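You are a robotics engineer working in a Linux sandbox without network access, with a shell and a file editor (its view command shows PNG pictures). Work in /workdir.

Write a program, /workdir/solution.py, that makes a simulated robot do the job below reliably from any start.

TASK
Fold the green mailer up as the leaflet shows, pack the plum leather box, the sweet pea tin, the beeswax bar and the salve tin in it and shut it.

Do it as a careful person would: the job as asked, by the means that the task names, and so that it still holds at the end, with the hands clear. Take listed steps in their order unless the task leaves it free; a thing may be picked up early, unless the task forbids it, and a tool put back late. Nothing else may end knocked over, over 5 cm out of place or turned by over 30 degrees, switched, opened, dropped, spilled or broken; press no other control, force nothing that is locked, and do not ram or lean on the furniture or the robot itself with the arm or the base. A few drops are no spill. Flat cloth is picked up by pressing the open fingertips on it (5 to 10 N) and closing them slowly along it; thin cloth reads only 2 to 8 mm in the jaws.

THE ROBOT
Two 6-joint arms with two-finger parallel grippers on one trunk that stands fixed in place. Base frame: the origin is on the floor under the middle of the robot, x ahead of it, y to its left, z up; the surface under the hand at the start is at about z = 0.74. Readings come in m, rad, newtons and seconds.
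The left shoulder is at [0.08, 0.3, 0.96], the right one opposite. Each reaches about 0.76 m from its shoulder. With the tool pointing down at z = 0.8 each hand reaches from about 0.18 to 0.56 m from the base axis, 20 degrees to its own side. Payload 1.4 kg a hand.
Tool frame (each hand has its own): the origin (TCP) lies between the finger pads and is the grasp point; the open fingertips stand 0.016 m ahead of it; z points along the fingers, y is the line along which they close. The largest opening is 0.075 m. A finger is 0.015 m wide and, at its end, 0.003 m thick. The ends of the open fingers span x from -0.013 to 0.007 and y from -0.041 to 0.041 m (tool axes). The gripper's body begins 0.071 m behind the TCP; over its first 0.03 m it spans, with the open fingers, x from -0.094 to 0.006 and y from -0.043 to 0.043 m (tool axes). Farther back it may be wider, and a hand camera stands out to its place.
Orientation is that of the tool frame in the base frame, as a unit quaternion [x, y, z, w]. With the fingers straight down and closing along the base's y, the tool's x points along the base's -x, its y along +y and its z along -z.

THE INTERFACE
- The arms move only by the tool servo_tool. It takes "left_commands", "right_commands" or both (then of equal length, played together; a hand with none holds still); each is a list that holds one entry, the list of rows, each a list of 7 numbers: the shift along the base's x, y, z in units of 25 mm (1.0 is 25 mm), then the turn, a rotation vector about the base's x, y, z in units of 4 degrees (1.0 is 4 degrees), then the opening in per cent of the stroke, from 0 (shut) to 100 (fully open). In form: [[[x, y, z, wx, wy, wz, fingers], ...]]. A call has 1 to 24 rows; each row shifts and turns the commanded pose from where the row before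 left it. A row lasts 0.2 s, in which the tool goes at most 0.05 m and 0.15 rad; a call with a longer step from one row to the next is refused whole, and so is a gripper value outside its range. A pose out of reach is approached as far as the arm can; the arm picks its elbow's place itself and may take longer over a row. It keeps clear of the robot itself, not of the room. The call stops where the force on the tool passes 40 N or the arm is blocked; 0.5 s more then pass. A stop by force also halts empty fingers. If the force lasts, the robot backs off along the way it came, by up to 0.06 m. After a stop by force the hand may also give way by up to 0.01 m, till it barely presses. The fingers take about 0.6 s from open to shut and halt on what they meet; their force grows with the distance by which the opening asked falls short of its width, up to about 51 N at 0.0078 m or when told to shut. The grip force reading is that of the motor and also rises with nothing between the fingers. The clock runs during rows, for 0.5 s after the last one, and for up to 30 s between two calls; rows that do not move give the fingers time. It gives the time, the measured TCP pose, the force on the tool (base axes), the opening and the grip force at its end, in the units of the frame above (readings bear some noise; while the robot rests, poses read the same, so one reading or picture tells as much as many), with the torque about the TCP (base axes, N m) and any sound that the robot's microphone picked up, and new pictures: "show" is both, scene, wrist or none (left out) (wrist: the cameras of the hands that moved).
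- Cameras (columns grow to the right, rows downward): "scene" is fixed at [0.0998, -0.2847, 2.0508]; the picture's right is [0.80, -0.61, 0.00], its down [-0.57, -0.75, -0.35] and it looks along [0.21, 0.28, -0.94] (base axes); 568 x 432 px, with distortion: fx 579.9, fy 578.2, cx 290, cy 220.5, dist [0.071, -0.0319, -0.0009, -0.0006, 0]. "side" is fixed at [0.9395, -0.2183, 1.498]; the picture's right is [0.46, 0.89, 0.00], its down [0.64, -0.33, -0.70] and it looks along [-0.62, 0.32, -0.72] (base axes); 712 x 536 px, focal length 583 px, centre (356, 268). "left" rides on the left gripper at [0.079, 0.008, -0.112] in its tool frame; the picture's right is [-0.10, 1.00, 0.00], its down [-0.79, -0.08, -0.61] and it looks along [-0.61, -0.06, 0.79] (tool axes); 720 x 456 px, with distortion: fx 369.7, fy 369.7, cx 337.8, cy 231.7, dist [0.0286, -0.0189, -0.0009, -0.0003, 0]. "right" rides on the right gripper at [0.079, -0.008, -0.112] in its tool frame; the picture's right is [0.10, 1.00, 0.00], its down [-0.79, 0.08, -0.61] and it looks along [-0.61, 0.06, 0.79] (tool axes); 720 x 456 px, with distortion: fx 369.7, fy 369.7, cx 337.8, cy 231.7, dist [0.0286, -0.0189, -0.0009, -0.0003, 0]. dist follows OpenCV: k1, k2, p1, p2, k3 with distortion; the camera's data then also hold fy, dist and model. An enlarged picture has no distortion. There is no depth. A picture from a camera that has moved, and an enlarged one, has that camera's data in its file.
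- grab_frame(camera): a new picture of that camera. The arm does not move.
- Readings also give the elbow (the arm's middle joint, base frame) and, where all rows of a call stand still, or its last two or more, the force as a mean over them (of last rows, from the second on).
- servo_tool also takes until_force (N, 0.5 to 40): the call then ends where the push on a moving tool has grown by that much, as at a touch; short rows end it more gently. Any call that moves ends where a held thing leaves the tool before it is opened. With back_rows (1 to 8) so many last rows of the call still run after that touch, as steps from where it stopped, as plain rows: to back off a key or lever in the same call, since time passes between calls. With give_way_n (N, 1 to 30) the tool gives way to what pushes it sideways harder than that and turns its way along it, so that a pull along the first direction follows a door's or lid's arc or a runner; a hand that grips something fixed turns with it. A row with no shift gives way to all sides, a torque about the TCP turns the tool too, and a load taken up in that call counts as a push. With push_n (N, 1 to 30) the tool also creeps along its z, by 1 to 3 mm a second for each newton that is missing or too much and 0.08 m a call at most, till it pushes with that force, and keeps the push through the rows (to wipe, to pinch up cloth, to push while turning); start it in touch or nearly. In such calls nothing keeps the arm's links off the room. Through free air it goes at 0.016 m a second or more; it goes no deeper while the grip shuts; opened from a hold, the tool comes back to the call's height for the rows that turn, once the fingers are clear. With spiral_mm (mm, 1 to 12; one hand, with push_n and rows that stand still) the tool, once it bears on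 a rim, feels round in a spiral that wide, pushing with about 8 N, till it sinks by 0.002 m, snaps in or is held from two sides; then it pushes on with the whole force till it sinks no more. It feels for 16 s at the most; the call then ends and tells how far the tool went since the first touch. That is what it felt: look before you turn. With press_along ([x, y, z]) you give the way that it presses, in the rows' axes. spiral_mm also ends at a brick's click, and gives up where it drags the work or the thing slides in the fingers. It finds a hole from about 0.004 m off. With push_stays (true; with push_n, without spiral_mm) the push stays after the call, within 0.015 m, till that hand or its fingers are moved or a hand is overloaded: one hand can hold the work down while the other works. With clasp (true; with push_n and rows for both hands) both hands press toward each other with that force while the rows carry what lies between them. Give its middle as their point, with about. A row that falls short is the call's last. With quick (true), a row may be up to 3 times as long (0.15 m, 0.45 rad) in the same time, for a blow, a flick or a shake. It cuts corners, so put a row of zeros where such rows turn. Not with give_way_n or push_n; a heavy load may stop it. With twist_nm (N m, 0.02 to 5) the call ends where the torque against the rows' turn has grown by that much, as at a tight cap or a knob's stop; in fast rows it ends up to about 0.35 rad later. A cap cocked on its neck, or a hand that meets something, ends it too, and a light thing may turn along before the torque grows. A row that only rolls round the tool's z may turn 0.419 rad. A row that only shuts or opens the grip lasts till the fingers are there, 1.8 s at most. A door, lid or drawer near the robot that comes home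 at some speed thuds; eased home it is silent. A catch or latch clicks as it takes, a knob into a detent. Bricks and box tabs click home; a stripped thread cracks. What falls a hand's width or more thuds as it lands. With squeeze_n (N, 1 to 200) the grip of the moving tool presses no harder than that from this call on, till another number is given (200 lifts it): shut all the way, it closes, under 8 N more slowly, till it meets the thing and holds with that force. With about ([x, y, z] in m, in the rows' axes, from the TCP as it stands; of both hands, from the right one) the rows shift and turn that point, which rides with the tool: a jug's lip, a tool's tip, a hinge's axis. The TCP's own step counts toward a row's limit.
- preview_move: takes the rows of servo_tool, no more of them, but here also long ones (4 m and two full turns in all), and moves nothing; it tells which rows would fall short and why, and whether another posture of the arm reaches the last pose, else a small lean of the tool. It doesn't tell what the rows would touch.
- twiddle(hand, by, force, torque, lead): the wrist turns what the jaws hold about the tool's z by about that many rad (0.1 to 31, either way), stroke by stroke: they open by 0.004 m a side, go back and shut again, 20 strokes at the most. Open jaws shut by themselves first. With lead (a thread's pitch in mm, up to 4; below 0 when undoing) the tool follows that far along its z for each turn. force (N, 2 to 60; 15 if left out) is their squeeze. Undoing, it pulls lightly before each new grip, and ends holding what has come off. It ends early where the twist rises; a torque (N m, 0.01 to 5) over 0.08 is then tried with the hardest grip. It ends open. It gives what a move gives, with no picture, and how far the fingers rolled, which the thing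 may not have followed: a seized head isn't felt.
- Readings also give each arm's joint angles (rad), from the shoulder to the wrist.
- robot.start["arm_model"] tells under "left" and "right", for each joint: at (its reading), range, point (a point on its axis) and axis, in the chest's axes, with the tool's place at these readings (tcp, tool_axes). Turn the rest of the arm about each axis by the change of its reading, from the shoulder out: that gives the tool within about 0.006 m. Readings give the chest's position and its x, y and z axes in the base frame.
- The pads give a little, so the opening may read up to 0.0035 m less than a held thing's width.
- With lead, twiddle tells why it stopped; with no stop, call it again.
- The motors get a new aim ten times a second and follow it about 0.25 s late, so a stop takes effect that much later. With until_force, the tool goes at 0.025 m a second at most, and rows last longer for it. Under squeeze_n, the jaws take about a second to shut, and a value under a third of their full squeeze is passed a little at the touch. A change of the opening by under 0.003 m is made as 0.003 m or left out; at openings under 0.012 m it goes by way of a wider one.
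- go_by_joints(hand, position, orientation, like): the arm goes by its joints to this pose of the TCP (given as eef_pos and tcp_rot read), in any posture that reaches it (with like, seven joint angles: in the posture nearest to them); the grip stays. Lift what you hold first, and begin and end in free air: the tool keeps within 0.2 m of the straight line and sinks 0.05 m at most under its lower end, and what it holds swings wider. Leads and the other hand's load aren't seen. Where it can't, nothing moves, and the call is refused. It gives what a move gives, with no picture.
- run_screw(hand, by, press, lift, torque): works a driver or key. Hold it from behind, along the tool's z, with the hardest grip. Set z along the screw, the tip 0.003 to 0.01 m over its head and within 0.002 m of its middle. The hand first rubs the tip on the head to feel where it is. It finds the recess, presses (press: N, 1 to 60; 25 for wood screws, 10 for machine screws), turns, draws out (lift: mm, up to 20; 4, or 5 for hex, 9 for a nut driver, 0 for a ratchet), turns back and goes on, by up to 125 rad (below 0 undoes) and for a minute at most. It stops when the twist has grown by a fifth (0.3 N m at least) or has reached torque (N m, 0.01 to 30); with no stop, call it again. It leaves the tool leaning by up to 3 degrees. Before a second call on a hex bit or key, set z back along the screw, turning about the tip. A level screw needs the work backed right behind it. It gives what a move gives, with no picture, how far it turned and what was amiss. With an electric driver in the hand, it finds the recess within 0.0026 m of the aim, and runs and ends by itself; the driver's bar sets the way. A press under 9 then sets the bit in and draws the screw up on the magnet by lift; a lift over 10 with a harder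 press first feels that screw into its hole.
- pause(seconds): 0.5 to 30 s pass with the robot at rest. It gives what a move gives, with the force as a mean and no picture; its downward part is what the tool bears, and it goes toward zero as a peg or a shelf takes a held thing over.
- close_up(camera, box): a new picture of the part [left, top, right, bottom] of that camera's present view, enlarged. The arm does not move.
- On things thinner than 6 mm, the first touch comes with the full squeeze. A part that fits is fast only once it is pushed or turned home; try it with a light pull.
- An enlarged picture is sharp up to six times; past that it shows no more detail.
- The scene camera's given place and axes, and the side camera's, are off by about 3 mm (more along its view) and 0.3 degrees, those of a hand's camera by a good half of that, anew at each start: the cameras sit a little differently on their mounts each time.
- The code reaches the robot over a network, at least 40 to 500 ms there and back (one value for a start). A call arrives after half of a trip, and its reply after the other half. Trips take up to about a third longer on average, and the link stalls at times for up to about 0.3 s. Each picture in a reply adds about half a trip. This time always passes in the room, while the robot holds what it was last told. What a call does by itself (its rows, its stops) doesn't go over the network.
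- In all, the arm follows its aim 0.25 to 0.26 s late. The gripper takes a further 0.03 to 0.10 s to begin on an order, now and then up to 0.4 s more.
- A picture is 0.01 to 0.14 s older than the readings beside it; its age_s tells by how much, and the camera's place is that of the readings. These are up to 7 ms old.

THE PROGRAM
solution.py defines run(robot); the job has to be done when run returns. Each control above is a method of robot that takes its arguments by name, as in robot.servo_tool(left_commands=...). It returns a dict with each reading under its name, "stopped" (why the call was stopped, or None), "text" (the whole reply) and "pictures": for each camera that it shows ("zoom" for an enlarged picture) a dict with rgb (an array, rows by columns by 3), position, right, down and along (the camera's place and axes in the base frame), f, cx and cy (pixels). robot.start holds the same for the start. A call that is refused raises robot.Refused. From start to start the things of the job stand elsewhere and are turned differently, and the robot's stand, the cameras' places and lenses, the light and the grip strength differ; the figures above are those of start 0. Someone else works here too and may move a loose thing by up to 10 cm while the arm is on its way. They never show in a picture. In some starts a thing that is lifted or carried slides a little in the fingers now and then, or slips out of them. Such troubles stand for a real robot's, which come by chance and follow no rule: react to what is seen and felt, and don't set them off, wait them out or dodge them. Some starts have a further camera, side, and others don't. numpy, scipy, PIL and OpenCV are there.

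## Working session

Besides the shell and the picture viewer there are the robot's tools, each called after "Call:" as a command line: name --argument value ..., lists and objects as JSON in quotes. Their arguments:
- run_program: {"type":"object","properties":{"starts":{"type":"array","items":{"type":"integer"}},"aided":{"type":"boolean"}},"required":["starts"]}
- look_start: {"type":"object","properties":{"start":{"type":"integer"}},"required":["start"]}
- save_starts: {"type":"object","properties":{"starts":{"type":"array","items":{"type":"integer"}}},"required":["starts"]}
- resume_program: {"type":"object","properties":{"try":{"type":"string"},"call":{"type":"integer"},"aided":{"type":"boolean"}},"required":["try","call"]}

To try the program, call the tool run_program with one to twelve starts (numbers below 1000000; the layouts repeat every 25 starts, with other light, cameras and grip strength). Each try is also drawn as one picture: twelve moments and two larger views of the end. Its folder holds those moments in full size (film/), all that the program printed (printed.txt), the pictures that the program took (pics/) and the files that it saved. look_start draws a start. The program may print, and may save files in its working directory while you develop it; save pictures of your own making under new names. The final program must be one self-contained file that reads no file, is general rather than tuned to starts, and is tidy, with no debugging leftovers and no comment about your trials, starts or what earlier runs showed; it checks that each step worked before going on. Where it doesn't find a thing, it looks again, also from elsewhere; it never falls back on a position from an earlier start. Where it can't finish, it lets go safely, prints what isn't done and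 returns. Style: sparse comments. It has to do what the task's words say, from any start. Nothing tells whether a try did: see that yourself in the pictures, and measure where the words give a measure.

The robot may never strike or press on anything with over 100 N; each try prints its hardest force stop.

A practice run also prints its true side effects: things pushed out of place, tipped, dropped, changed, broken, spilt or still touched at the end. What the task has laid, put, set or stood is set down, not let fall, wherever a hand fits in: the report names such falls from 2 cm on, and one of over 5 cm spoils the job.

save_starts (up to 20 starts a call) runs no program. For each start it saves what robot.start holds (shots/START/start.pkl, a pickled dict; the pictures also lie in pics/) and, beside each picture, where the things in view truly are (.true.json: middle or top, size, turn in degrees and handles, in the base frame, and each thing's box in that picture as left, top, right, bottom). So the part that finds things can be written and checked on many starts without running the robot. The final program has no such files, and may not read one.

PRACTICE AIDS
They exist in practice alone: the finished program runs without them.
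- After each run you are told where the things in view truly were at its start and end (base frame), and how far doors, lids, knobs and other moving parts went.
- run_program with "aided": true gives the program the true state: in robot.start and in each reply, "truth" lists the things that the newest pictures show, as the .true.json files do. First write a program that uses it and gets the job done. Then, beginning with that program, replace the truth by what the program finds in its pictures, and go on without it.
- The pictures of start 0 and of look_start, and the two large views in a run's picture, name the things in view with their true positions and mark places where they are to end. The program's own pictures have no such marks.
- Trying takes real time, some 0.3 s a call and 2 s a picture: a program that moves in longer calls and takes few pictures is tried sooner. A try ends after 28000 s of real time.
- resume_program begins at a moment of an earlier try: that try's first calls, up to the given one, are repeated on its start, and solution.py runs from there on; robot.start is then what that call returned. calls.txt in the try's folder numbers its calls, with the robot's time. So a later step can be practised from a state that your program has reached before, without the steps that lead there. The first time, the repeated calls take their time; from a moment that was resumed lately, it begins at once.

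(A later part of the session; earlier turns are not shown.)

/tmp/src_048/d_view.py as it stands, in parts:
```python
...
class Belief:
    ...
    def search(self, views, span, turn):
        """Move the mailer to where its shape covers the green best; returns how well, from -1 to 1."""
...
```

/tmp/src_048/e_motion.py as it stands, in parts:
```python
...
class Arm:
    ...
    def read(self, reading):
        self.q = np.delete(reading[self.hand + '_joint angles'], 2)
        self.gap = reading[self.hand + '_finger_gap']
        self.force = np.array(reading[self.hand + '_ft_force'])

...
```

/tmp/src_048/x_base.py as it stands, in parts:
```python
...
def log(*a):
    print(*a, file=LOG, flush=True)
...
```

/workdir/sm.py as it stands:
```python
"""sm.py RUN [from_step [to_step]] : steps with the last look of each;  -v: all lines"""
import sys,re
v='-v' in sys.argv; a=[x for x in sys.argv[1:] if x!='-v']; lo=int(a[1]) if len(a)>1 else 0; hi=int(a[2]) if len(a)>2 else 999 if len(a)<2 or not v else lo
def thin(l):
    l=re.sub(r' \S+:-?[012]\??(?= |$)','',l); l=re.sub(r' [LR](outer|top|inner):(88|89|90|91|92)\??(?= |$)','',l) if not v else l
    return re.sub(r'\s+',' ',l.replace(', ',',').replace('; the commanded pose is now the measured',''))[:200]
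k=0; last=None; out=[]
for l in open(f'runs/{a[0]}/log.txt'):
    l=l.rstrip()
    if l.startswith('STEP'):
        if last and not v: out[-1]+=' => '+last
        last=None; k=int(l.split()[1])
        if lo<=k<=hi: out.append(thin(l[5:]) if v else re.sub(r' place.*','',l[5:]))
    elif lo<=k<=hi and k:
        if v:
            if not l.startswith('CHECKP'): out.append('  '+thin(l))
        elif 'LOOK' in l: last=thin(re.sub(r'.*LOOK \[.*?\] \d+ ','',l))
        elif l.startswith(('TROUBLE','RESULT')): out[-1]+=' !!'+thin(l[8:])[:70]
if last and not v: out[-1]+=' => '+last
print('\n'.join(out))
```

```bash
cd /workdir; python3 sm.py 048_start126 14 16 -v | cut -c1-220; python3 sm.py 048_start126 18 21 -v | cut -c1-220
```

```text
14 lift the right side 1 place [0.381 0.016 1.134] left ears
   across right 0 16.1 (((-0.016),0),-1,(12,16,16.11111111111111))
  198 343s r [-12,-230,37] e[-2,-1,-1] F[4,1,-2] g60
   LOOK [119,113] 199 343s dM [1.1,-2.1] -0.1 Lbe:80(83) Lfe:85(87) Rbe:88? Rfe:86? back:87 front:87
  200 345s r [-14,-230,9] e[-3,0,-2] F[-1,0,2] g60
  201 346s r [-13,-230,2] e[-3,0,0] F[0,1,7] g60
  202 348s r [-15,-220,2] e[-5,-1,0] F[-3,-7,3] g60
   miss [-4.6 -1. -0.5]
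  203 352s r [-21,-109,119] e[0,9,0] F[-4,-4,0] g60
   MID 204 352s dM [1.1,-2.1] -0.1 Lbe:80(83) Lfe:85(87) Rbe:88 Rfe:86 back:87 front:87
   force right [-0.1 -0.1 0.6] ff [ 0. 1.7 -0.5]
  205 354s r [-23,-129,148] e[-2,3,-1] F[1,1,-2] g60
   LOOK [756,620] 209 354s dM [0.8,-2.5] -0.1 Lbe:80(82) Lfe:85 Rbe:88? Rfe:86 Rinner:0?(2) Rtop:-0?(4) back:87 front:87
   spot plum leather box left 0.0 [80,34,0,33]
   spot plum leather box right 0.14 [132,-40,0,-24]
   spot plum leather box scene 0.3 [0,4,0,0]
   spot plum leather box side 0.53 [1,5,0,0]
   spot salve tin left 0.0 [-20,62,0,-50]
   spot salve tin right 0.57 [0,1,0,-50]
   spot salve tin scene 0.74 [-1,3,0,-50]
15 lift the right side 2 place [0.381 0.016 1.12 ] left ears
   across right 61 16.1 (((-0.016),0),-1,(12,16,16.11111111111111))
  214 361s r [-12,-229,34] e[-2,0,-2] F[-5,0,1] g60
   LOOK [112,107] 215 361s dM [0.9,-1.7] -0.1 Lbe:80(82) Lfe:85 Rbe:88? Rfe:86 Rinner:-2(2) Rtop:7(3) back:87 front:87
  216 363s r [-12,-229,8] e[-2,0,-1] F[0,0,3] g60
  217 364s r [-11,-230,3] e[-1,0,2] F[-2,0,7] g60
  218 365s r [-12,-213,3] e[-2,5,2] F[-4,-5,5] g60
   miss [-1.9 5.3 2.1]
  219 370s r [-18,-101,120] e[0,11,0] F[-5,-3,0] g60
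   MID 220 370s dM [0.9,-1.7] -0.1 Lbe:80(82) Lfe:85 Rbe:88 Rfe:86 Rinner:-2(2) back:87 front:87
   force right [ 0.2 -0. 0.2] ff [ 0. 1.7 -0.5]
  221 372s r [-19,-123,151] e[-1,3,1] F[-1,0,-3] g60
   LOOK [754,622] 225 372s dM [0.8,-2.5] -0.1 Lbe:80 Lfe:85 Rbe:88? Rfe:86 Rinner:-2?(1) Rtop:2?(5) back:87 front:87
   spot plum leather box left 0.0 [80,34,0,33]
   spot plum leather box right 0.17 [133,-43,0,-7]
   spot plum leather box scene 0.35 [0,3,0,2]
   spot plum leather box side 0.55 [-1,4,0,-1]
   spot salve tin left 0.0 [-20,62,0,-50]
   spot salve tin right 0.62 [0,1,0,-50]
16 lift the right side 3 place [0.381 0.015 1.099] left ears
   across right 1 8.9 (((-0.016),0),-1,(8,24,8.88888888888889))
  230 379s r [-13,-228,36] e[-3,0,-2] F[-4,1,1] g60
   LOOK [125,113] 231 379s dM [1.1,-2.1] -0.0 Lbe:80 Lfe:85 Rbe:88? Rfe:86 Rinner:-2(1) Rtop:6(4) back:87 front:87
  232 381s r [-12,-229,9] e[-2,-1,-2] F[0,1,2] g60
  233 382s r [-14,-230,3] e[-4,-1,-1] F[0,0,6] g60
  234 384s r [-15,-218,3] e[-4,-1,-1] F[-4,-6,3] g60
   miss [-4.5 -0.7 -0.7]
  235 388s r [-18,-114,121] e[2,3,2] F[1,-2,0] g60
   MID 236 388s dM [1.1,-2.1] -0.0 Lbe:80 Lfe:85 Rbe:88? Rfe:86 Rinner:11(1) Router:55(-0) Rtop:30(4) back:87 front:87
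   force right [-0.4 1.4 -0.5] ff [ 0. 1.7 -0.5]
  237 390s r [-21,-132,150] e[0,0,1] F[-2,0,-2] g60
   LOOK [745,607] 241 390s dM [0.9,-2.5] -0.1 Lbe:80 Lfe:85 Rbe:88? Rfe:86 Rinner:11?(3) Router:55?(22) Rtop:30?(9) back:87 front:87
18 lift the left side 1 place [0.381 0.016 1.095] right side
   across left 0 16.1 (((0.016),0),1,(-12,-16,16.11111111111111))
  265 428s l [-13,224,76] e[-2,-6,38] F[0,0,-2] g61
  266 429s l [-13,230,36] e[-3,1,-1] F[-1,0,2] g61
   LOOK [115,108] 267 429s dM [1.2,-2.5] -0.1 Lbe:79? Lfe:85? Rbe:90 Rfe:90(87) Rinner:90 Router:90 Rtop:90 back:88 front:87?
  268 431s l [-12,230,9] e[-2,1,-2] F[1,0,2] g61
  269 432s l [-14,230,2] e[-3,0,-1] F[-1,1,5] g61
  270 434s l [-13,219,2] e[-3,0,-1] F[-5,7,5] g61
   miss [-3. 0. -1.2]
  271 438s l [-18,107,116] e[1,-10,-2] F[-4,4,0] g61
   MID 272 438s dM [1.2,-2.5] -0.1 Lbe:79 Lfe:85 Rbe:90 Rfe:90(87) Rinner:90 Router:90 Rtop:90 back:88 front:87?
   force left [-0.3 0.4 2.1] ff [-0. -1.7 -0.5]
  273 440s l [-19,127,148] e[0,-4,0] F[0,-1,-2] g61
   LOOK [671,568] 277 440s dM [1.0,-2.3] -0.4 Lbe:79? Lfe:85 Ltop:-0?(2) Rbe:90 Rfe:90(87) Rinner:90 Router:90 Rtop:90 back:88 front:87
   spot beeswax bar left 0.0 [102,-2,0,47]
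   spot beeswax bar right 0.0 [102,-2,0,47]
   spot beeswax bar scene 0.16 [27,-7,0,80]
   spot beeswax bar side 0.62 [-1,2,0,6]
   spot sweet pea tin left 0.29 [-52,-19,0,78]
   spot sweet pea tin right 0.0 [-149,-11,0,54]
   spot sweet pea tin scene 0.05 [-164,-19,0,38]
   spot sweet pea tin side 0.23 [-242,-44,0,-26]
19 lift the left side 2 place [0.381 0.015 1.443] right side
   across left 29 16.1 (((0.016),0),1,(-12,-16,16.11111111111111))
  282 448s l [-13,229,35] e[-2,-1,-2] F[-4,0,1] g61
   LOOK [106,100] 283 448s dM [1.4,-1.9] -0.5 Lbe:79? Lfe:85 Ltop:-0(2) Rbe:90 Rfe:90(87) Rinner:90 Router:90 Rtop:90 back:88 front:87
  284 449s l [-12,229,8] e[-2,0,-1] F[1,0,2] g61
  285 451s l [-12,229,3] e[-2,0,2] F[0,1,6] g61
  286 452s l [-12,208,3] e[-2,-11,2] F[-4,4,5] g61
   miss [ -1.6 -10.6 2.1]
  287 457s l [-17,96,119] e[1,-11,-1] F[-4,4,-1] g61
   MID 288 457s dM [1.4,-1.9] -0.5 Lbe:79 Lfe:85 Ltop:-0(2) Rbe:90 Rfe:90(87) Rinner:90 Router:90 Rtop:90 back:88 front:87?
   force left [-0. 0.2 1. ] ff [-0. -1.7 -0.5]
  289 458s l [-19,118,151] e[-1,-3,1] F[-2,1,-3] g61
   LOOK [673,564] 293 458s dM [1.0,-2.2] -0.4 Lbe:79? Lfe:85 Ltop:-0?(3) Rbe:90 Rfe:90(87) Rinner:90 Router:90 Rtop:90 back:88 front:87
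   spot beeswax bar left 0.0 [102,-2,0,47]
   spot beeswax bar right 0.0 [102,-2,0,47]
   spot beeswax bar scene 0.39 [-1,1,0,-3]
   spot beeswax bar side 0.61 [-1,1,0,6]
   spot sweet pea tin left 0.28 [-50,-22,0,81]
   spot sweet pea tin right 0.0 [-149,-11,0,54]
   spot sweet pea tin scene 0.29 [-248,31,0,-44]
   spot sweet pea tin side 0.24 [-242,-45,0,-26]
20 lift the left side 3 place [0.381 0.015 1.402] right side
   across left 1 8.9 (((0.016),0),1,(-8,-24,8.88888888888889))
  298 467s l [-13,228,37] e[-3,-1,-2] F[-4,0,0] g61
   LOOK [119,110] 299 467s dM [1.3,-1.8] -0.4 Lbe:79? Lfe:85 Linner:0(-2) Ltop:-0(3) Rbe:90 Rfe:90(87) Rinner:90 Router:90 Rtop:90 back:88 front:87
  300 469s l [-12,228,10] e[-2,-2,-2] F[1,1,1] g61
  301 470s l [-13,228,2] e[-3,-1,-1] F[2,0,6] g61
  302 472s l [-14,218,2] e[-3,0,-2] F[-4,7,3] g61
   miss [-3.4 -0.4 -1.7]
  303 476s l [-19,106,120] e[0,-10,1] F[0,1,-2] g61
   MID 304 476s dM [1.3,-1.8] -0.4 Lbe:79 Lfe:85 Linner:0(-2) Ltop:-0(3) Rbe:90 Rfe:90(87) Rinner:90 Router:90 Rtop:90 back:88 front:87?
   force left [-0.2 0.2 0.8] ff [ 0. -1.7 -0.5]
  305 478s l [-19,126,150] e[0,-4,2] F[0,0,-2] g61
   LOOK [693,603] 309 478s dM [1.1,-2.0] -0.5 Lbe:79? Lfe:85 Ltop:-0?(6) Rbe:90 Rfe:90(87) Rinner:90 Router:90 Rtop:90 back:88 front:87
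   spot beeswax bar left 0.0 [102,-2,0,47]
   spot beeswax bar right 0.0 [102,-2,0,47]
   spot beeswax bar scene 0.44 [-1,1,0,1]
   spot beeswax bar side 0.71 [-1,2,0,0]
   spot sweet pea tin left 0.28 [-41,-19,0,-7]
   spot sweet pea tin right 0.0 [-149,-11,0,54]
   spot sweet pea tin scene 0.28 [-256,37,0,-42]
   spot sweet pea tin side 0.22 [-238,-51,0,-27]
21 lift the left side 4 place [0.381 0.015 1.502] right side
   across left 0 16.1 (((0.016),0),1,(-12,-16,16.11111111111111))
  314 486s l [-13,226,35] e[-3,-3,-3] F[-4,0,1] g61
   LOOK [112,104] 315 486s dM [1.2,-1.7] -0.5 Lbe:79? Lfe:85 Ltop:4 Rbe:90 Rfe:90(87) Rinner:90 Router:90 Rtop:90 back:88 front:87
  316 487s l [-14,227,9] e[-4,-2,-2] F[0,0,2] g61
  317 488s l [-12,228,10] e[-1,-1,-1] F[-1,0,-3] g61
  318 490s l [-12,228,2] e[-1,-1,-1] F[2,1,6] g61
  319 491s l [-12,218,2] e[-2,0,-1] F[-4,6,3] g61
   miss [-2.2 -0.2 -0.8]
  320 496s l [-15,114,119] e[3,-3,0] F[-3,4,1] g61
   MID 321 496s dM [0.2,-2.6] 0.5 Lbe:79? Lfe:85 Linner:11(-2) Louter:46(-1) Ltop:44(6) Rbe:90 Rfe:90(87) Rinner:90 Router:90 Rtop:90 back:88 front:87?
   force left [-0.5 -1.4 0.2] ff [ 0. -1.7 -0.5]
  322 497s l [-17,129,150] e[1,-2,1] F[0,1,-3] g61
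   LOOK [729,622] 326 497s dM [0.4,-2.3] 0.3 Lbe:79?(84) Lfe:85 Linner:11?(4) Louter:46?(17) Ltop:44?(15) Rbe:90 Rfe:90(87) Rinner:90 Router:90 Rtop:90 back:87 front:87
```

```bash
cd /workdir; cat d3.py
```

```text
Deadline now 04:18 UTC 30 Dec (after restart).
Run 038: second side: walls stay 87 under first lock, top reaches 98. Pinch at z=38/30 N too weak to slide tabs -> pinch LOW (lean 40, tip z 20), no re-orientation (drags box 10 mm).
Lid plan: pack; hold by pressing side-wall top (bridge pose, tips y>=101); tuck pre-crease by pinch to ~112 (NOT more: its spring holds the lid); wings push to 160 at s=40,d=38; jaws straddle lid/tuck corner (tau 110 at lid 62), then press.
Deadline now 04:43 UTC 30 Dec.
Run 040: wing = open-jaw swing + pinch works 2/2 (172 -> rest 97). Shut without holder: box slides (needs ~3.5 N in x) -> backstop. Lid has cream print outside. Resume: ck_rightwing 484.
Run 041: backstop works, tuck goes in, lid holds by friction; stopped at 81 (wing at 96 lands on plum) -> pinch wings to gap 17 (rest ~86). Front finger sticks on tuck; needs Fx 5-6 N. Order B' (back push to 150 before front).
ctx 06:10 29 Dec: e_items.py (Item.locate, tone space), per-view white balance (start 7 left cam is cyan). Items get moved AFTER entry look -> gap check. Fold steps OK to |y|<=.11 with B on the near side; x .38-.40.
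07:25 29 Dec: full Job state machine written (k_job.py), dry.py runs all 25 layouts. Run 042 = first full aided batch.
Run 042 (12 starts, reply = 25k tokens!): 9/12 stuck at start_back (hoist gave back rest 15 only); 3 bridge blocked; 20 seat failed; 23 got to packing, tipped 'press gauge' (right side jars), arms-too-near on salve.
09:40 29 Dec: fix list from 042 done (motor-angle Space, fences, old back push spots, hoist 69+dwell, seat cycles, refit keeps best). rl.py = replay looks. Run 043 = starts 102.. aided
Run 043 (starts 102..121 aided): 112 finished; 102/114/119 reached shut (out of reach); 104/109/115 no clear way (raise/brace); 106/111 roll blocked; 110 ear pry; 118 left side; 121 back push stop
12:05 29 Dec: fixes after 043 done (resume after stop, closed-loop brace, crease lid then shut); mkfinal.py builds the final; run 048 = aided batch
import re,sys,glob
pat=sys.argv[1]; keys=sys.argv[2].split(',') if len(sys.argv)>2 else []
runs=sys.argv[3:] or sorted(glob.glob('runs/043_*'))
for r in runs:
    on=False
    for l in open(r+'/log.txt'):
        l=l.rstrip()
        if l.startswith('STEP'):
            on=bool(re.search(pat,l))
            if on: print(r[-3:],re.sub(r'\s+',' ',l[5:])); S='L' if 'left' in l.split('place')[0] else 'R'
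        elif on and not l.startswith('CHECKP'):
            if 'LOOK' in l or 'MID' in l:
                w=l.split(); print('     ',w[0],*[t for t in w if any(t.startswith(k.replace('S',S)+':') for k in keys) or t.startswith('tilt')])
            else: print('     ',re.sub(r'\s+',' ',l).replace(', ',',')[:110])
```

```bash
cd /workdir; cat > fl.py <<'E'
import re,sys,glob
for r in sorted(glob.glob('runs/04[2-9]_*')+glob.glob('runs/05*')):
    try: L=open(r+'/log.txt').read()
    except: continue
    for blk in re.split(r'\n(?=STEP)',L):
        m=re.match(r'STEP (\d+) lift the (\w+) side (\d)',blk)
        if not m: continue
        S=m[2][0].upper()
        ac=re.search(r'across \w+ (\d+) [\d.]+ \(\(\(?(-?[\d.]+)\)?, 0\), (-?\d), \((-?\d+), (-?\d+)',blk)
        mid=re.search(r'MID.*',blk); miss=re.search(r'miss \[(.*)\]',blk)
        dm=re.search(r'LOOK.*?dM (\[.*?\])',blk)
        res=[t for t in mid[0].split() if t.startswith((S+'outer',S+'top'))] if mid else None
        pre=re.findall(r'\n\d+ \d+s [lr] (\[.*?\]) e\[.*?\] F(\[.*?\])',blk[:miss.start()]) if miss else None
        print(r[5:8],r[14:],m[2][0],m[3],ac.groups() if ac else None,dm[1] if dm else '', [round(float(x),1) for x in miss[1].split()] if miss else '',pre[-1][1] if pre else '',res)
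E
python3 fl.py | tr -d "'" | cut -c1-150
```

```text
042 20 l 1 (0, 0.016, 1, -8, -16) [-2.9, -3.6] [-1.7, 6.3, -0.8] [-2, 5, 7] [Ltop:-0(2)]
042 20 l 2 (0, 0.016, 1, -4, -16) [-2.7, -3.7] [-2.5, 1.8, -0.3] [-5, 7, 4] [Ltop:-0(2)]
042 20 l 3 (1, 0.016, 1, -8, -24) [-2.6, -3.8] [-2.6, 3.0, -0.1] [-5, 8, 6] [Ltop:2(5)]
042 20 l 4 (0, 0.016, 1, -8, -16) [-2.4, -3.6] [-1.8, 2.7, -0.2] [-3, 6, 6] [Louter:50(-0), Ltop:38(9)]
042 23 r 1 (1, -0.016, -1, 8, 16) [2.8, -0.6] [-2.7, -0.8, -0.9] [-3, -6, 3] [Router:51(-0), Rtop:38(1)]
042 23 l 1 (3, 0.016, 1, -8, -24) [2.5, -1.1] [-2.0, 0.1, -0.6] [-4, 5, 4] [Louter:49(0), Ltop:39(2)]
043 102 r 1 (6, -0.016, -1, 8, 24) [-1.7, -1.7] [-4.3, -1.1, -1.6] [-5, -6, 2] [Router:52(-0), Rtop:34(1)]
043 102 l 1 (0, 0.016, 1, -12, -24) [-0.8, -1.7] [-2.4, 6.6, -1.4] [-2, 7, 6] [Louter:37(1), Ltop:51(0)]
043 102 l 2 (0, 0.016, 1, -4, -32) [-1.3, -1.0]   [Louter:54(11), Ltop:36(11)]
043 106 r 1 (3, -0.016, -1, 12, 32) [3.2, -1.0] [-4.5, -0.5, -2.0] [-4, -7, 3] []
043 106 r 2 (0, -0.016, -1, 8, 32) [2.2, -0.9] [-3.5, -0.5, -2.0] [-4, -8, 2] [Router:1]
043 106 r 3 (57, -0.016, -1, 8, 32) [2.9, -1.1] [-4.1, -0.4, -1.7] [-3, -7, 2] [Router:40(0), Rtop:45(1)]
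043 111 r 1 (5, -0.016, -1, 12, 32) [0.3, -2.0] [-4.8, -1.7, -0.3] [-5, -7, 3] [Rtop:0(2)]
043 111 r 2 (5, -0.016, -1, 8, 32) [0.2, -1.8] [-4.3, -1.7, -0.1] [-5, -8, 3] [Rtop:0(3)]
043 111 r 3 (61, -0.016, -1, 8, 32) [-0.7, -2.3] [-4.5, -1.9, 0.1] [-5, -8, 3] [Router:44(-1), Rtop:37(4)]
043 112 l 1 (2, 0.016, 1, -12, -24) [-2.7, -0.8] [-3.8, -0.6, -0.9] [-4, 7, 3] [Louter:53(0), Ltop:35(2)]
043 112 r 1 (2, -0.016, -1, 12, 24) [-3.1, -1.1] [-5.1, -0.9, -2.7] [1, -5, 0] [Router:47(-0), Rtop:41(0)]
043 114 l 1 (1, 0.016, 1, -12, -24) [0.2, -3.0] [-4.4, 1.6, -1.5] [-4, 6, 4] [Louter:42(-0), Ltop:47(5)]
043 114 r 1 (1, -0.016, -1, 12, 32) [-0.4, -2.5] [-5.3, 0.2, -1.3] [-3, -6, 2] [Router:52(-1), Rtop:35(2)]
043 118 r 1 (0, -0.016, -1, 12, 24) [3.9, -2.5] [-2.4, -1.5, -0.9] [-4, -5, 4] []
043 118 r 2 (3, -0.016, -1, 4, 32) [3.5, -2.5] [-0.6, -0.3, -0.3] [-4, -7, 5] [Router:41(-0), Rtop:54(2)]
043 118 l 1 (2, 0.016, 1, -12, -24) [4.0, -3.1] [-4.1, -1.2, -1.3] [-4, 6, 4] [Louter:52(0), Ltop:33(0)]
043 118 l 2 (0, 0.016, 1, 0, -24) [4.4, -2.7]   [Louter:11, Ltop:64(36)]
043 118 l 3 (217, 0.016, 1, -12, -32) [3.4, -2.9]   None
043 119 l 1 (2, 0.016, 1, -8, -24) [0.6, 1.8] [-4.4, 1.2, -1.4] [-5, 5, 3] [Louter:48(-0), Ltop:38(1)]
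043 119 r 1 (1, -0.016, -1, 8, 24) [-0.5, 1.3] [-3.0, -1.8, -1.2] [-1, -5, 4] [Router:47(-1), Rtop:41(1)]
048 104 l 1 (1, 0.016, 1, -12, -24) [-0.1, -5.6] [-3.2, 2.5, -0.9] [-4, 7, 3] []
048 104 l 2 (85, 0.016, 1, -12, -24) [-0.3, -5.5] [-2.0, -9.4, 2.9] [-4, 4, 4] [Ltop:3]
048 104 l 3 (6, 0.016, 1, -8, -24) [-0.4, -5.4] [-3.4, 3.0, -1.3] [-4, 7, 3] [Louter:55(-0), Ltop:29(5)]
048 104 r 1 (6, -0.016, -1, 12, 32) [-0.2, -4.7] [-1.1, -1.0, -0.5] [-4, -8, 3] []
048 104 r 2 (32, -0.016, -1, 12, 32) [-0.2, -4.6] [-0.2, 9.0, 3.5] [-3, -4, 4] [Rtop:3]
048 104 r 3 (0, -0.016, -1, 12, 24) [-0.3, -4.7] [-2.4, -0.9, -0.7] [-3, -7, 3] [Router:47(-0), Rtop:45(4)]
048 106 r 1 (147, 0.008, -1, 4, 32) [2.3, -1.3]   None
048 109 l 1 (8, 0.016, 1, -12, -16) [0.4, -2.2] [-4.0, 2.7, -1.1] [-4, 9, 4] [Ltop:-0(4)]
048 109 l 2 (137, 0.016, 1, -12, -24) [0.4, -1.9]   None
048 109 r 1 (2, -0.016, -1, 12, 24) [1.0, -1.8] [1.0, -1.3, -0.4] [-3, -8, 5] [Rtop:0(5)]
048 109 r 2 (18, -0.016, -1, 12, 32) [0.7, -1.6] [1.8, 4.0, 2.4] [-3, -5, 7] [Rtop:2(8)]
048 110 l 1 (63, 0.016, 1, -4, -32) [3.8, 0.6] [-2.2, 0.2, -1.5] [-3, 7, 2] [Ltop:-0(2)]
048 110 l 2 (167, 0.016, 1, -12, -24) [2.7, 0.4]   None
048 110 r 1 (32, -0.016, -1, 12, 32) [3.9, 0.9] [-3.2, -1.5, -0.5] [2, -6, 3] [Router:10(-0), Rtop:83(0)]
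048 110 r 2 (5, -0.016, -1, 8, 32) [4.4, 0.2]   [Router:49(3), Rtop:76(2)]
048 110 l 3 (2, 0.016, 1, -8, -24) [4.4, -0.2] [-4.3, -0.1, -1.5] [-4, 7, 2] [Ltop:1(-1)]
048 110 l 4 (33, 0.016, 1, -12, -16) [4.3, -0.0] [-5.9, 3.1, -1.5] [-4, 9, 2] [Ltop:1]
048 118 r 1 (149, -0.016, -1, 12, 32) [5.3, -2.4]   None
048 121 r 1 (16, -0.016, -1, 12, 32) [4.6, -3.3] [-4.7, -0.6, -0.9] [-4, -6, 3] [Rtop:-0(2)]
048 121 r 2 (140, -0.016, -1, 12, 32) [4.1, -3.5]   None
048 121 r 3 (0, -0.016, -1, 12, 24) [4.6, -3.4] [-4.6, -0.8, -0.8] [-5, -4, 2] [Router:50(-0), Rtop:37(6)]
048 121 l 1 (8, 0.016, 1, -12, -32) [4.1, -3.9] [-2.8, -0.7, -0.7] [0, 6, 5] [Ltop:-0(2)]
048 125 r 1 (29, -0.016, -1, 12, 16) [0.8, 1.2] [-3.8, -1.1, -1.9] [-5, -9, 3] []
048 125 r 2 (155, -0.016, -1, 12, 24) [0.8, 0.8]   None
048 125 r 3 (3, -0.016, -1, 12, 24) [0.6, 1.3] [-4.6, -1.0, -2.6] [-4, -7, 2] [Rtop:-0(2)]
048 125 r 4 (25, -0.016, -1, 12, 16) [1.7, 0.9] [-4.9, -1.1, -2.1] [-4, -9, 4] [Router:45(0), Rtop:45(5)]
048 125 l 1 (9, 0.016, 1, -12, -32) [1.9, 0.4] [-2.5, 0.8, 0.4] [0, 7, 5] [Ltop:-0(5)]
048 125 l 2 (38, 0.016, 1, -12, -32) [2.1, 1.6] [-1.2, 10.1, 3.3] [-1, 11, 12] [Ltop:0(9)]
048 125 l 3 (2, 0.016, 1, -8, -24) [1.8, 1.1]   [Ltop:16(12)]
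048 125 l 4 (1, 0.016, 1, -4, -32) [1.4, 1.3]   [Louter:4, Ltop:74(21)]
048 125 l 5 (0, 0.016, 1, -8, -24) [2.3, 2.4]   [Louter:5(10), Ltop:30(18)]
048 126 r 1 (0, -0.016, -1, 12, 16) [1.1, -2.1] [-4.6, -1.0, -0.5] [-3, -7, 3] []
048 126 r 2 (61, -0.016, -1, 12, 16) [0.9, -1.7] [-1.9, 5.3, 2.1] [-4, -5, 5] [Rtop:2]
048 126 r 3 (1, -0.016, -1, 8, 24) [1.1, -2.1] [-4.5, -0.7, -0.7] [-4, -6, 3] [Router:55(-0), Rtop:30(4)]
048 126 l 1 (0, 0.016, 1, -12, -16) [1.2, -2.5] [-3.0, 0.0, -1.2] [-5, 7, 5] []
048 126 l 2 (29, 0.016, 1, -12, -16) [1.4, -1.9] [-1.6, -10.6, 2.1] [-4, 4, 5] [Ltop:-0(2)]
048 126 l 3 (1, 0.016, 1, -8, -24) [1.3, -1.8] [-3.4, -0.4, -1.7] [-4, 7, 3] [Ltop:-0(3)]
048 126 l 4 (0, 0.016, 1, -12, -16) [1.2, -1.7] [-2.2, -0.2, -0.8] [-4, 6, 3] [Louter:46(-1), Ltop:44(6)]
048 133 l 1 (192, -0.016, 1, 4, -32) [-1.2, 1.2]   None
```

```bash
cd /workdir; ls /tmp | grep src_; diff <(sed -n '/def edge_keys/,/def plan_grip/p;/def plan_flap/,/def plan_side/p' /tmp/src_043/g_work.py) <(sed -n '/def edge_keys/,/def plan_grip/p;/def plan_flap/,/def plan_side/p' src/g_work.py); grep -n "plan_flap" /tmp/src_043/k_job.py; cat src/e_motion.py
```

```text
src_041
src_042
src_043
src_048
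src_feas
16c16
<     def plan_across(self, hand, way, finger, keys, places, leans, touched, supports=('floor',), signs=(1, -1)):
---
>     def plan_across(self, hand, way, finger, keys, places, leans, touched, supports=('floor',), signs=(1, -1), after=None):
34a35
>         wish = np.array(wish) + (after(hand, np.array(strokes)[:, -1]) if after else 0)
67c68
<     def pry(self, plan):
---
>     def pry(self, plan, fold):
70a72
>             self.belief.loosen(fold, rad(15))
186:        self.pry(best_plan([self.plan_flap(hand, *((6, 3), (4.5, 5), (6, 8))[tries % 3])], 'side'))


FLEX, BACKLASH = mm(1.3, 1.3, 1.3, 9, 14, 10), mm(2.7, 0.7, 0, 2.2, 1.8, 1.8)
FRICTION, FRICTION_RISE = mm(6.3, 9.5, 1, 9, 9, 9), mm(1.5, 1.6, 3.5, 6, 9, 6)
WRIST_LAG = np.array([0, 0, 0, 0.8, 0.8, 0.8])


def loads(hand, q, push, contact=TIP):
    """Torque on each joint from the arm's weight and from the fingertips' push."""
    T, points, axes = joint_frames(hand, q)
    masses = ((1.4, points[1:3].mean(0), 2), (1.0, points[2:4].mean(0), 3), (0.45, points[4], 4), (0.9, apply(T, (-0.03, 0, -0.09)), 6))
    weight = sum(9.81 * mass * np.cross(centre - points, axes)[:, 2] * (np.arange(6) < joints) for mass, centre, joints in masses)
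    return weight - give(hand, q, push, contact) * STIFFNESS


def slack(load, way):
    """How far each link stands from where its motor reads."""
    return FLEX * load + BACKLASH * np.clip(4 * load - way * np.maximum(1 - np.abs(4 * load), 0), -1, 1)


class Aim:
    """A wanted true tool pose, with the jaws' opening and the force that the fingertips are to exert."""

    def __init__(self, T, gap=None, push=(0, 0, 0), rows=0.01):
        self.T, self.gap, self.push, self.rows = T, gap, np.array(push, float), rows


class Arm:
    """Turns wanted poses into commands that allow for the joints' offsets, friction and softness."""

    contact = TIP

    def __init__(self, hand, reading, belief):
        self.hand, self.belief = hand, belief
        self.read(reading)
        self.restart(STROKE)

    def read(self, reading):
        self.q = np.delete(reading[self.hand + '_joint angles'], 2)
        self.gap = reading[self.hand + '_finger_gap']
        self.force = np.array(reading[self.hand + '_ft_force'])

    def restart(self, gap):
        self.way, self.trim, self.push = np.zeros(6), np.zeros(6), np.zeros(3)
        self.wanted, self.path = self.q, self.links
        self.sent, self.aim = joint_frames(self.hand, self.q)[0], Aim(self.T, gap)

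    @property
    def links(self):
        return self.q + slack(loads(self.hand, self.q, self.push, self.contact), self.way)

    @property
    def T(self):
        return self.belief.tool(self.hand, self.links)

    def command(self, aim):
        """The joint angles that are wanted, and those to be asked for."""
        free = self.belief.joints(self.hand, aim.T)
        q = np.clip(free, Q_MIN + 0.02, Q_MAX - 0.02)
        if np.any(q != free):
            aim = Aim(self.belief.tool(self.hand, q), aim.gap, aim.push)
        moved, load = q - self.path, loads(self.hand, q, aim.push, self.contact)
        self.way = np.clip(self.way + moved / 0.002, -1, 1)
        self.trim = self.trim * np.exp(-np.abs(moved) / 0.03)
        self.path, self.wanted, self.aim, self.push = q, q - slack(load, self.way), aim, aim.push
        return q, self.wanted + self.way * (FRICTION + FRICTION_RISE * np.abs(load)) + self.trim + give(self.hand, q, aim.push, self.contact)

    def correct(self):
        """Lean on each joint that has stuck short of its place."""
        miss = self.wanted - self.q
        off = np.abs(miss) > np.array([1.5, 1.5, 1.5, 3, 3, 8]) / 1000
        turned = off & (np.sign(miss) != self.way)
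        self.trim = np.where(turned, 0, self.trim + off * np.clip(miss, -0.012, 0.012))
        self.way = np.where(off, np.sign(miss), self.way)

    def follow(self, aims):
        """The poses to ask for, with a lead for the wrist, which lags behind the other joints."""
        first = self.path
        path, asked = (np.array(part) for part in zip(*map(self.command, aims)))
        path = np.vstack([first, path, path[-1]])
        asked += WRIST_LAG * (path[2:] - path[:-2]) / 2
        return joint_frames(self.hand, np.clip(asked, Q_MIN + 0.01, Q_MAX - 0.01))[0]

    def rows_to(self, T, gap, n):
        rows, self.sent = [row(self.sent, T, gap, n)] * n, T
        return rows


def row(A, B, gap, parts=1):
    shift, turn = (B[:3, 3] - A[:3, 3]) / 0.025, deg(rotvec(B[:3, :3] @ A[:3, :3].T)) / 4
    return [float(v) for v in (*shift / parts, *turn / parts, np.clip(100 * gap / STROKE, 0, 100))]


def spread(last, path, step, turn):
    """One aim a row along a list of aims, at an even pace."""
    aims = [last]
    for aim in path:
        aims.append(Aim(aim.T, aims[-1].gap if aim.gap is None else aim.gap, aim.push, aim.rows))
    lengths = [max(d / step, a / turn, np.linalg.norm(A.push - B.push) / 8, B.rows)
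               for A, B in zip(aims, aims[1:]) for d, a in [distance(A.T, B.T)]]
    marks = np.r_[0, np.cumsum(lengths)]

    def at(share):
        k = min(np.searchsorted(marks, share * marks[-1] - 1e-9), len(lengths))
        A, B, t = aims[k - 1], aims[k], (share * marks[-1] - marks[k - 1]) / lengths[k - 1]
        return Aim(between(A.T, B.T, t), A.gap + t * (B.gap - A.gap), A.push + t * (B.push - A.push))

    return marks[-1], at


class Rig:
    def __init__(self, robot):
        self.robot, self.belief, self.clicks = robot, Belief(), 0
        self.arms = {hand: Arm(hand, robot.start, self.belief) for hand in HANDS}

    def call(self, control, **arguments):
        reply = getattr(self.robot, control)(**arguments)
        self.clicks += ''.join(re.findall('heard:.*', reply['text'])).count('click')
        if 'left_joint angles' in reply:
            for arm in self.arms.values():
                arm.read(reply)
        return reply

    def move(self, paths, step=0.025, turn=0.11, rest=0, carrying=False, **options):
        """Take the hands together along their lists of aims."""
        saved = {hand: dict(vars(arm)) for hand, arm in self.arms.items()}
        paths = {hand: spread(self.arms[hand].aim, path, step, turn) for hand, path in paths.items()}
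        count = int(np.ceil(max(length for length, _ in paths.values())))
        aims = {hand: [at(min(k / count, 1)) for k in range(1, count + rest + 2)] for hand, (_, at) in paths.items()}
        asked = {hand: self.arms[hand].follow(aims[hand]) for hand in paths}
        rows, sent, gaps = self.cut_up(asked, {hand: [aim.gap for aim in aims[hand]] for hand in paths})
        if not self.allowed(sent, saved):
            for hand, arm in self.arms.items():
                vars(arm).update(saved[hand])
            raise TooNear('the arms would come too near each other')
        done = 0
        while done < len(sent['left']):
            reply = self.call('servo_tool', **{hand + '_commands': [r[done:done + 24]] for hand, r in rows.items()}, **options)
            if not carrying and 'left the tool' in (reply['stopped'] or ''):
                done = min(done + int(re.search(r'\d+', reply['stopped'])[0]), len(sent['left']) - 1)
                self.resume(paths)
                for hand in paths:
                    self.arms[hand].sent = joint_frames(hand, self.arms[hand].q)[0]
                rows, sent, gaps = self.cut_up({hand: sent[hand][done:] for hand in paths}, {hand: gaps[hand][done:] for hand in paths})
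                done = 0
            elif reply['stopped'] or 'out of reach' in reply['text']:
                for hand in paths:
                    self.realign(hand)
                if reply['stopped']:
                    self.resume(paths)
                raise Stopped(f"a hand was held up ({reply['stopped'] or 'out of reach'})")
            else:
                done += 24

    def cut_up(self, asked, gaps):
        """Rows that are short enough, with the poses and openings that they lead to."""
        rows, sent, openings = {hand: [] for hand in asked}, {hand: [] for hand in HANDS}, {hand: [] for hand in asked}
        for k in range(max(map(len, asked.values()))):
            n = int(np.ceil(max(max(d / 0.049, a / 0.148, 1) for hand in asked for d, a in [distance(self.arms[hand].sent, asked[hand][k])])))
            for hand in asked:
                rows[hand] += self.arms[hand].rows_to(asked[hand][k], gaps[hand][k], n)
                openings[hand] += [gaps[hand][k]] * n
            for hand, arm in self.arms.items():
                sent[hand] += [arm.sent] * n
        return rows, {hand: np.array(poses) for hand, poses in sent.items()}, openings

    def allowed(self, sent, saved):
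        """Where the way is tight, ask the robot whether it would follow it."""
        balls = {hand: body(hand, solve_joints(hand, poses), self.arms[hand].aim.gap, COARSE) for hand, poses in sent.items()}
        room = apart(*balls.values())
        for X, radii in balls.values():
            room = np.minimum(room, stand_room(X, radii))
        tight = [k for k in np.argsort(room)[:8] if room[k] < 0.022]
        if not tight:
            return True
        rows = {}
        for hand, poses in sent.items():
            picked = [saved[hand]['sent'], *poses[sorted({*tight, *range(0, max(tight), len(poses) // 15 + 1)})]]
            rows[hand + '_commands'] = [[row(A, B, self.arms[hand].aim.gap) for A, B in zip(picked, picked[1:])]]
        return 'fall short' not in self.call('preview_move', **rows)['text']

    def realign(self, hand):
        """Make the place where a hand has stopped its commanded one."""
        arm = self.arms[hand]
        T = joint_frames(hand, arm.q)[0]
        with suppress(self.robot.Refused):
            self.call('go_by_joints', hand=hand, position=T[:3, 3].tolist(), orientation=Rot.from_matrix(T[:3, :3]).as_quat().tolist())
        arm.restart(arm.aim.gap)
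        arm.sent = T

    def resume(self, moved):
        """A stop also ends the press of the hand that stood still; let it press again."""
        for hand in set(HANDS) - set(moved):
            aim = self.arms[hand].aim
            self.realign(hand)
            if aim.push.any():
                self.move({hand: [Aim(aim.T, aim.gap, aim.push, 3)]})

    def settle(self, hands, within=0.002, tries=2):
        for _ in range(tries):
            late = [hand for hand in hands if distance(self.arms[hand].T, self.arms[hand].aim.T)[0] > within]
            if not late:
                return
            for hand in late:
                self.arms[hand].correct()
            self.move({hand: [self.arms[hand].aim] for hand in late})
```

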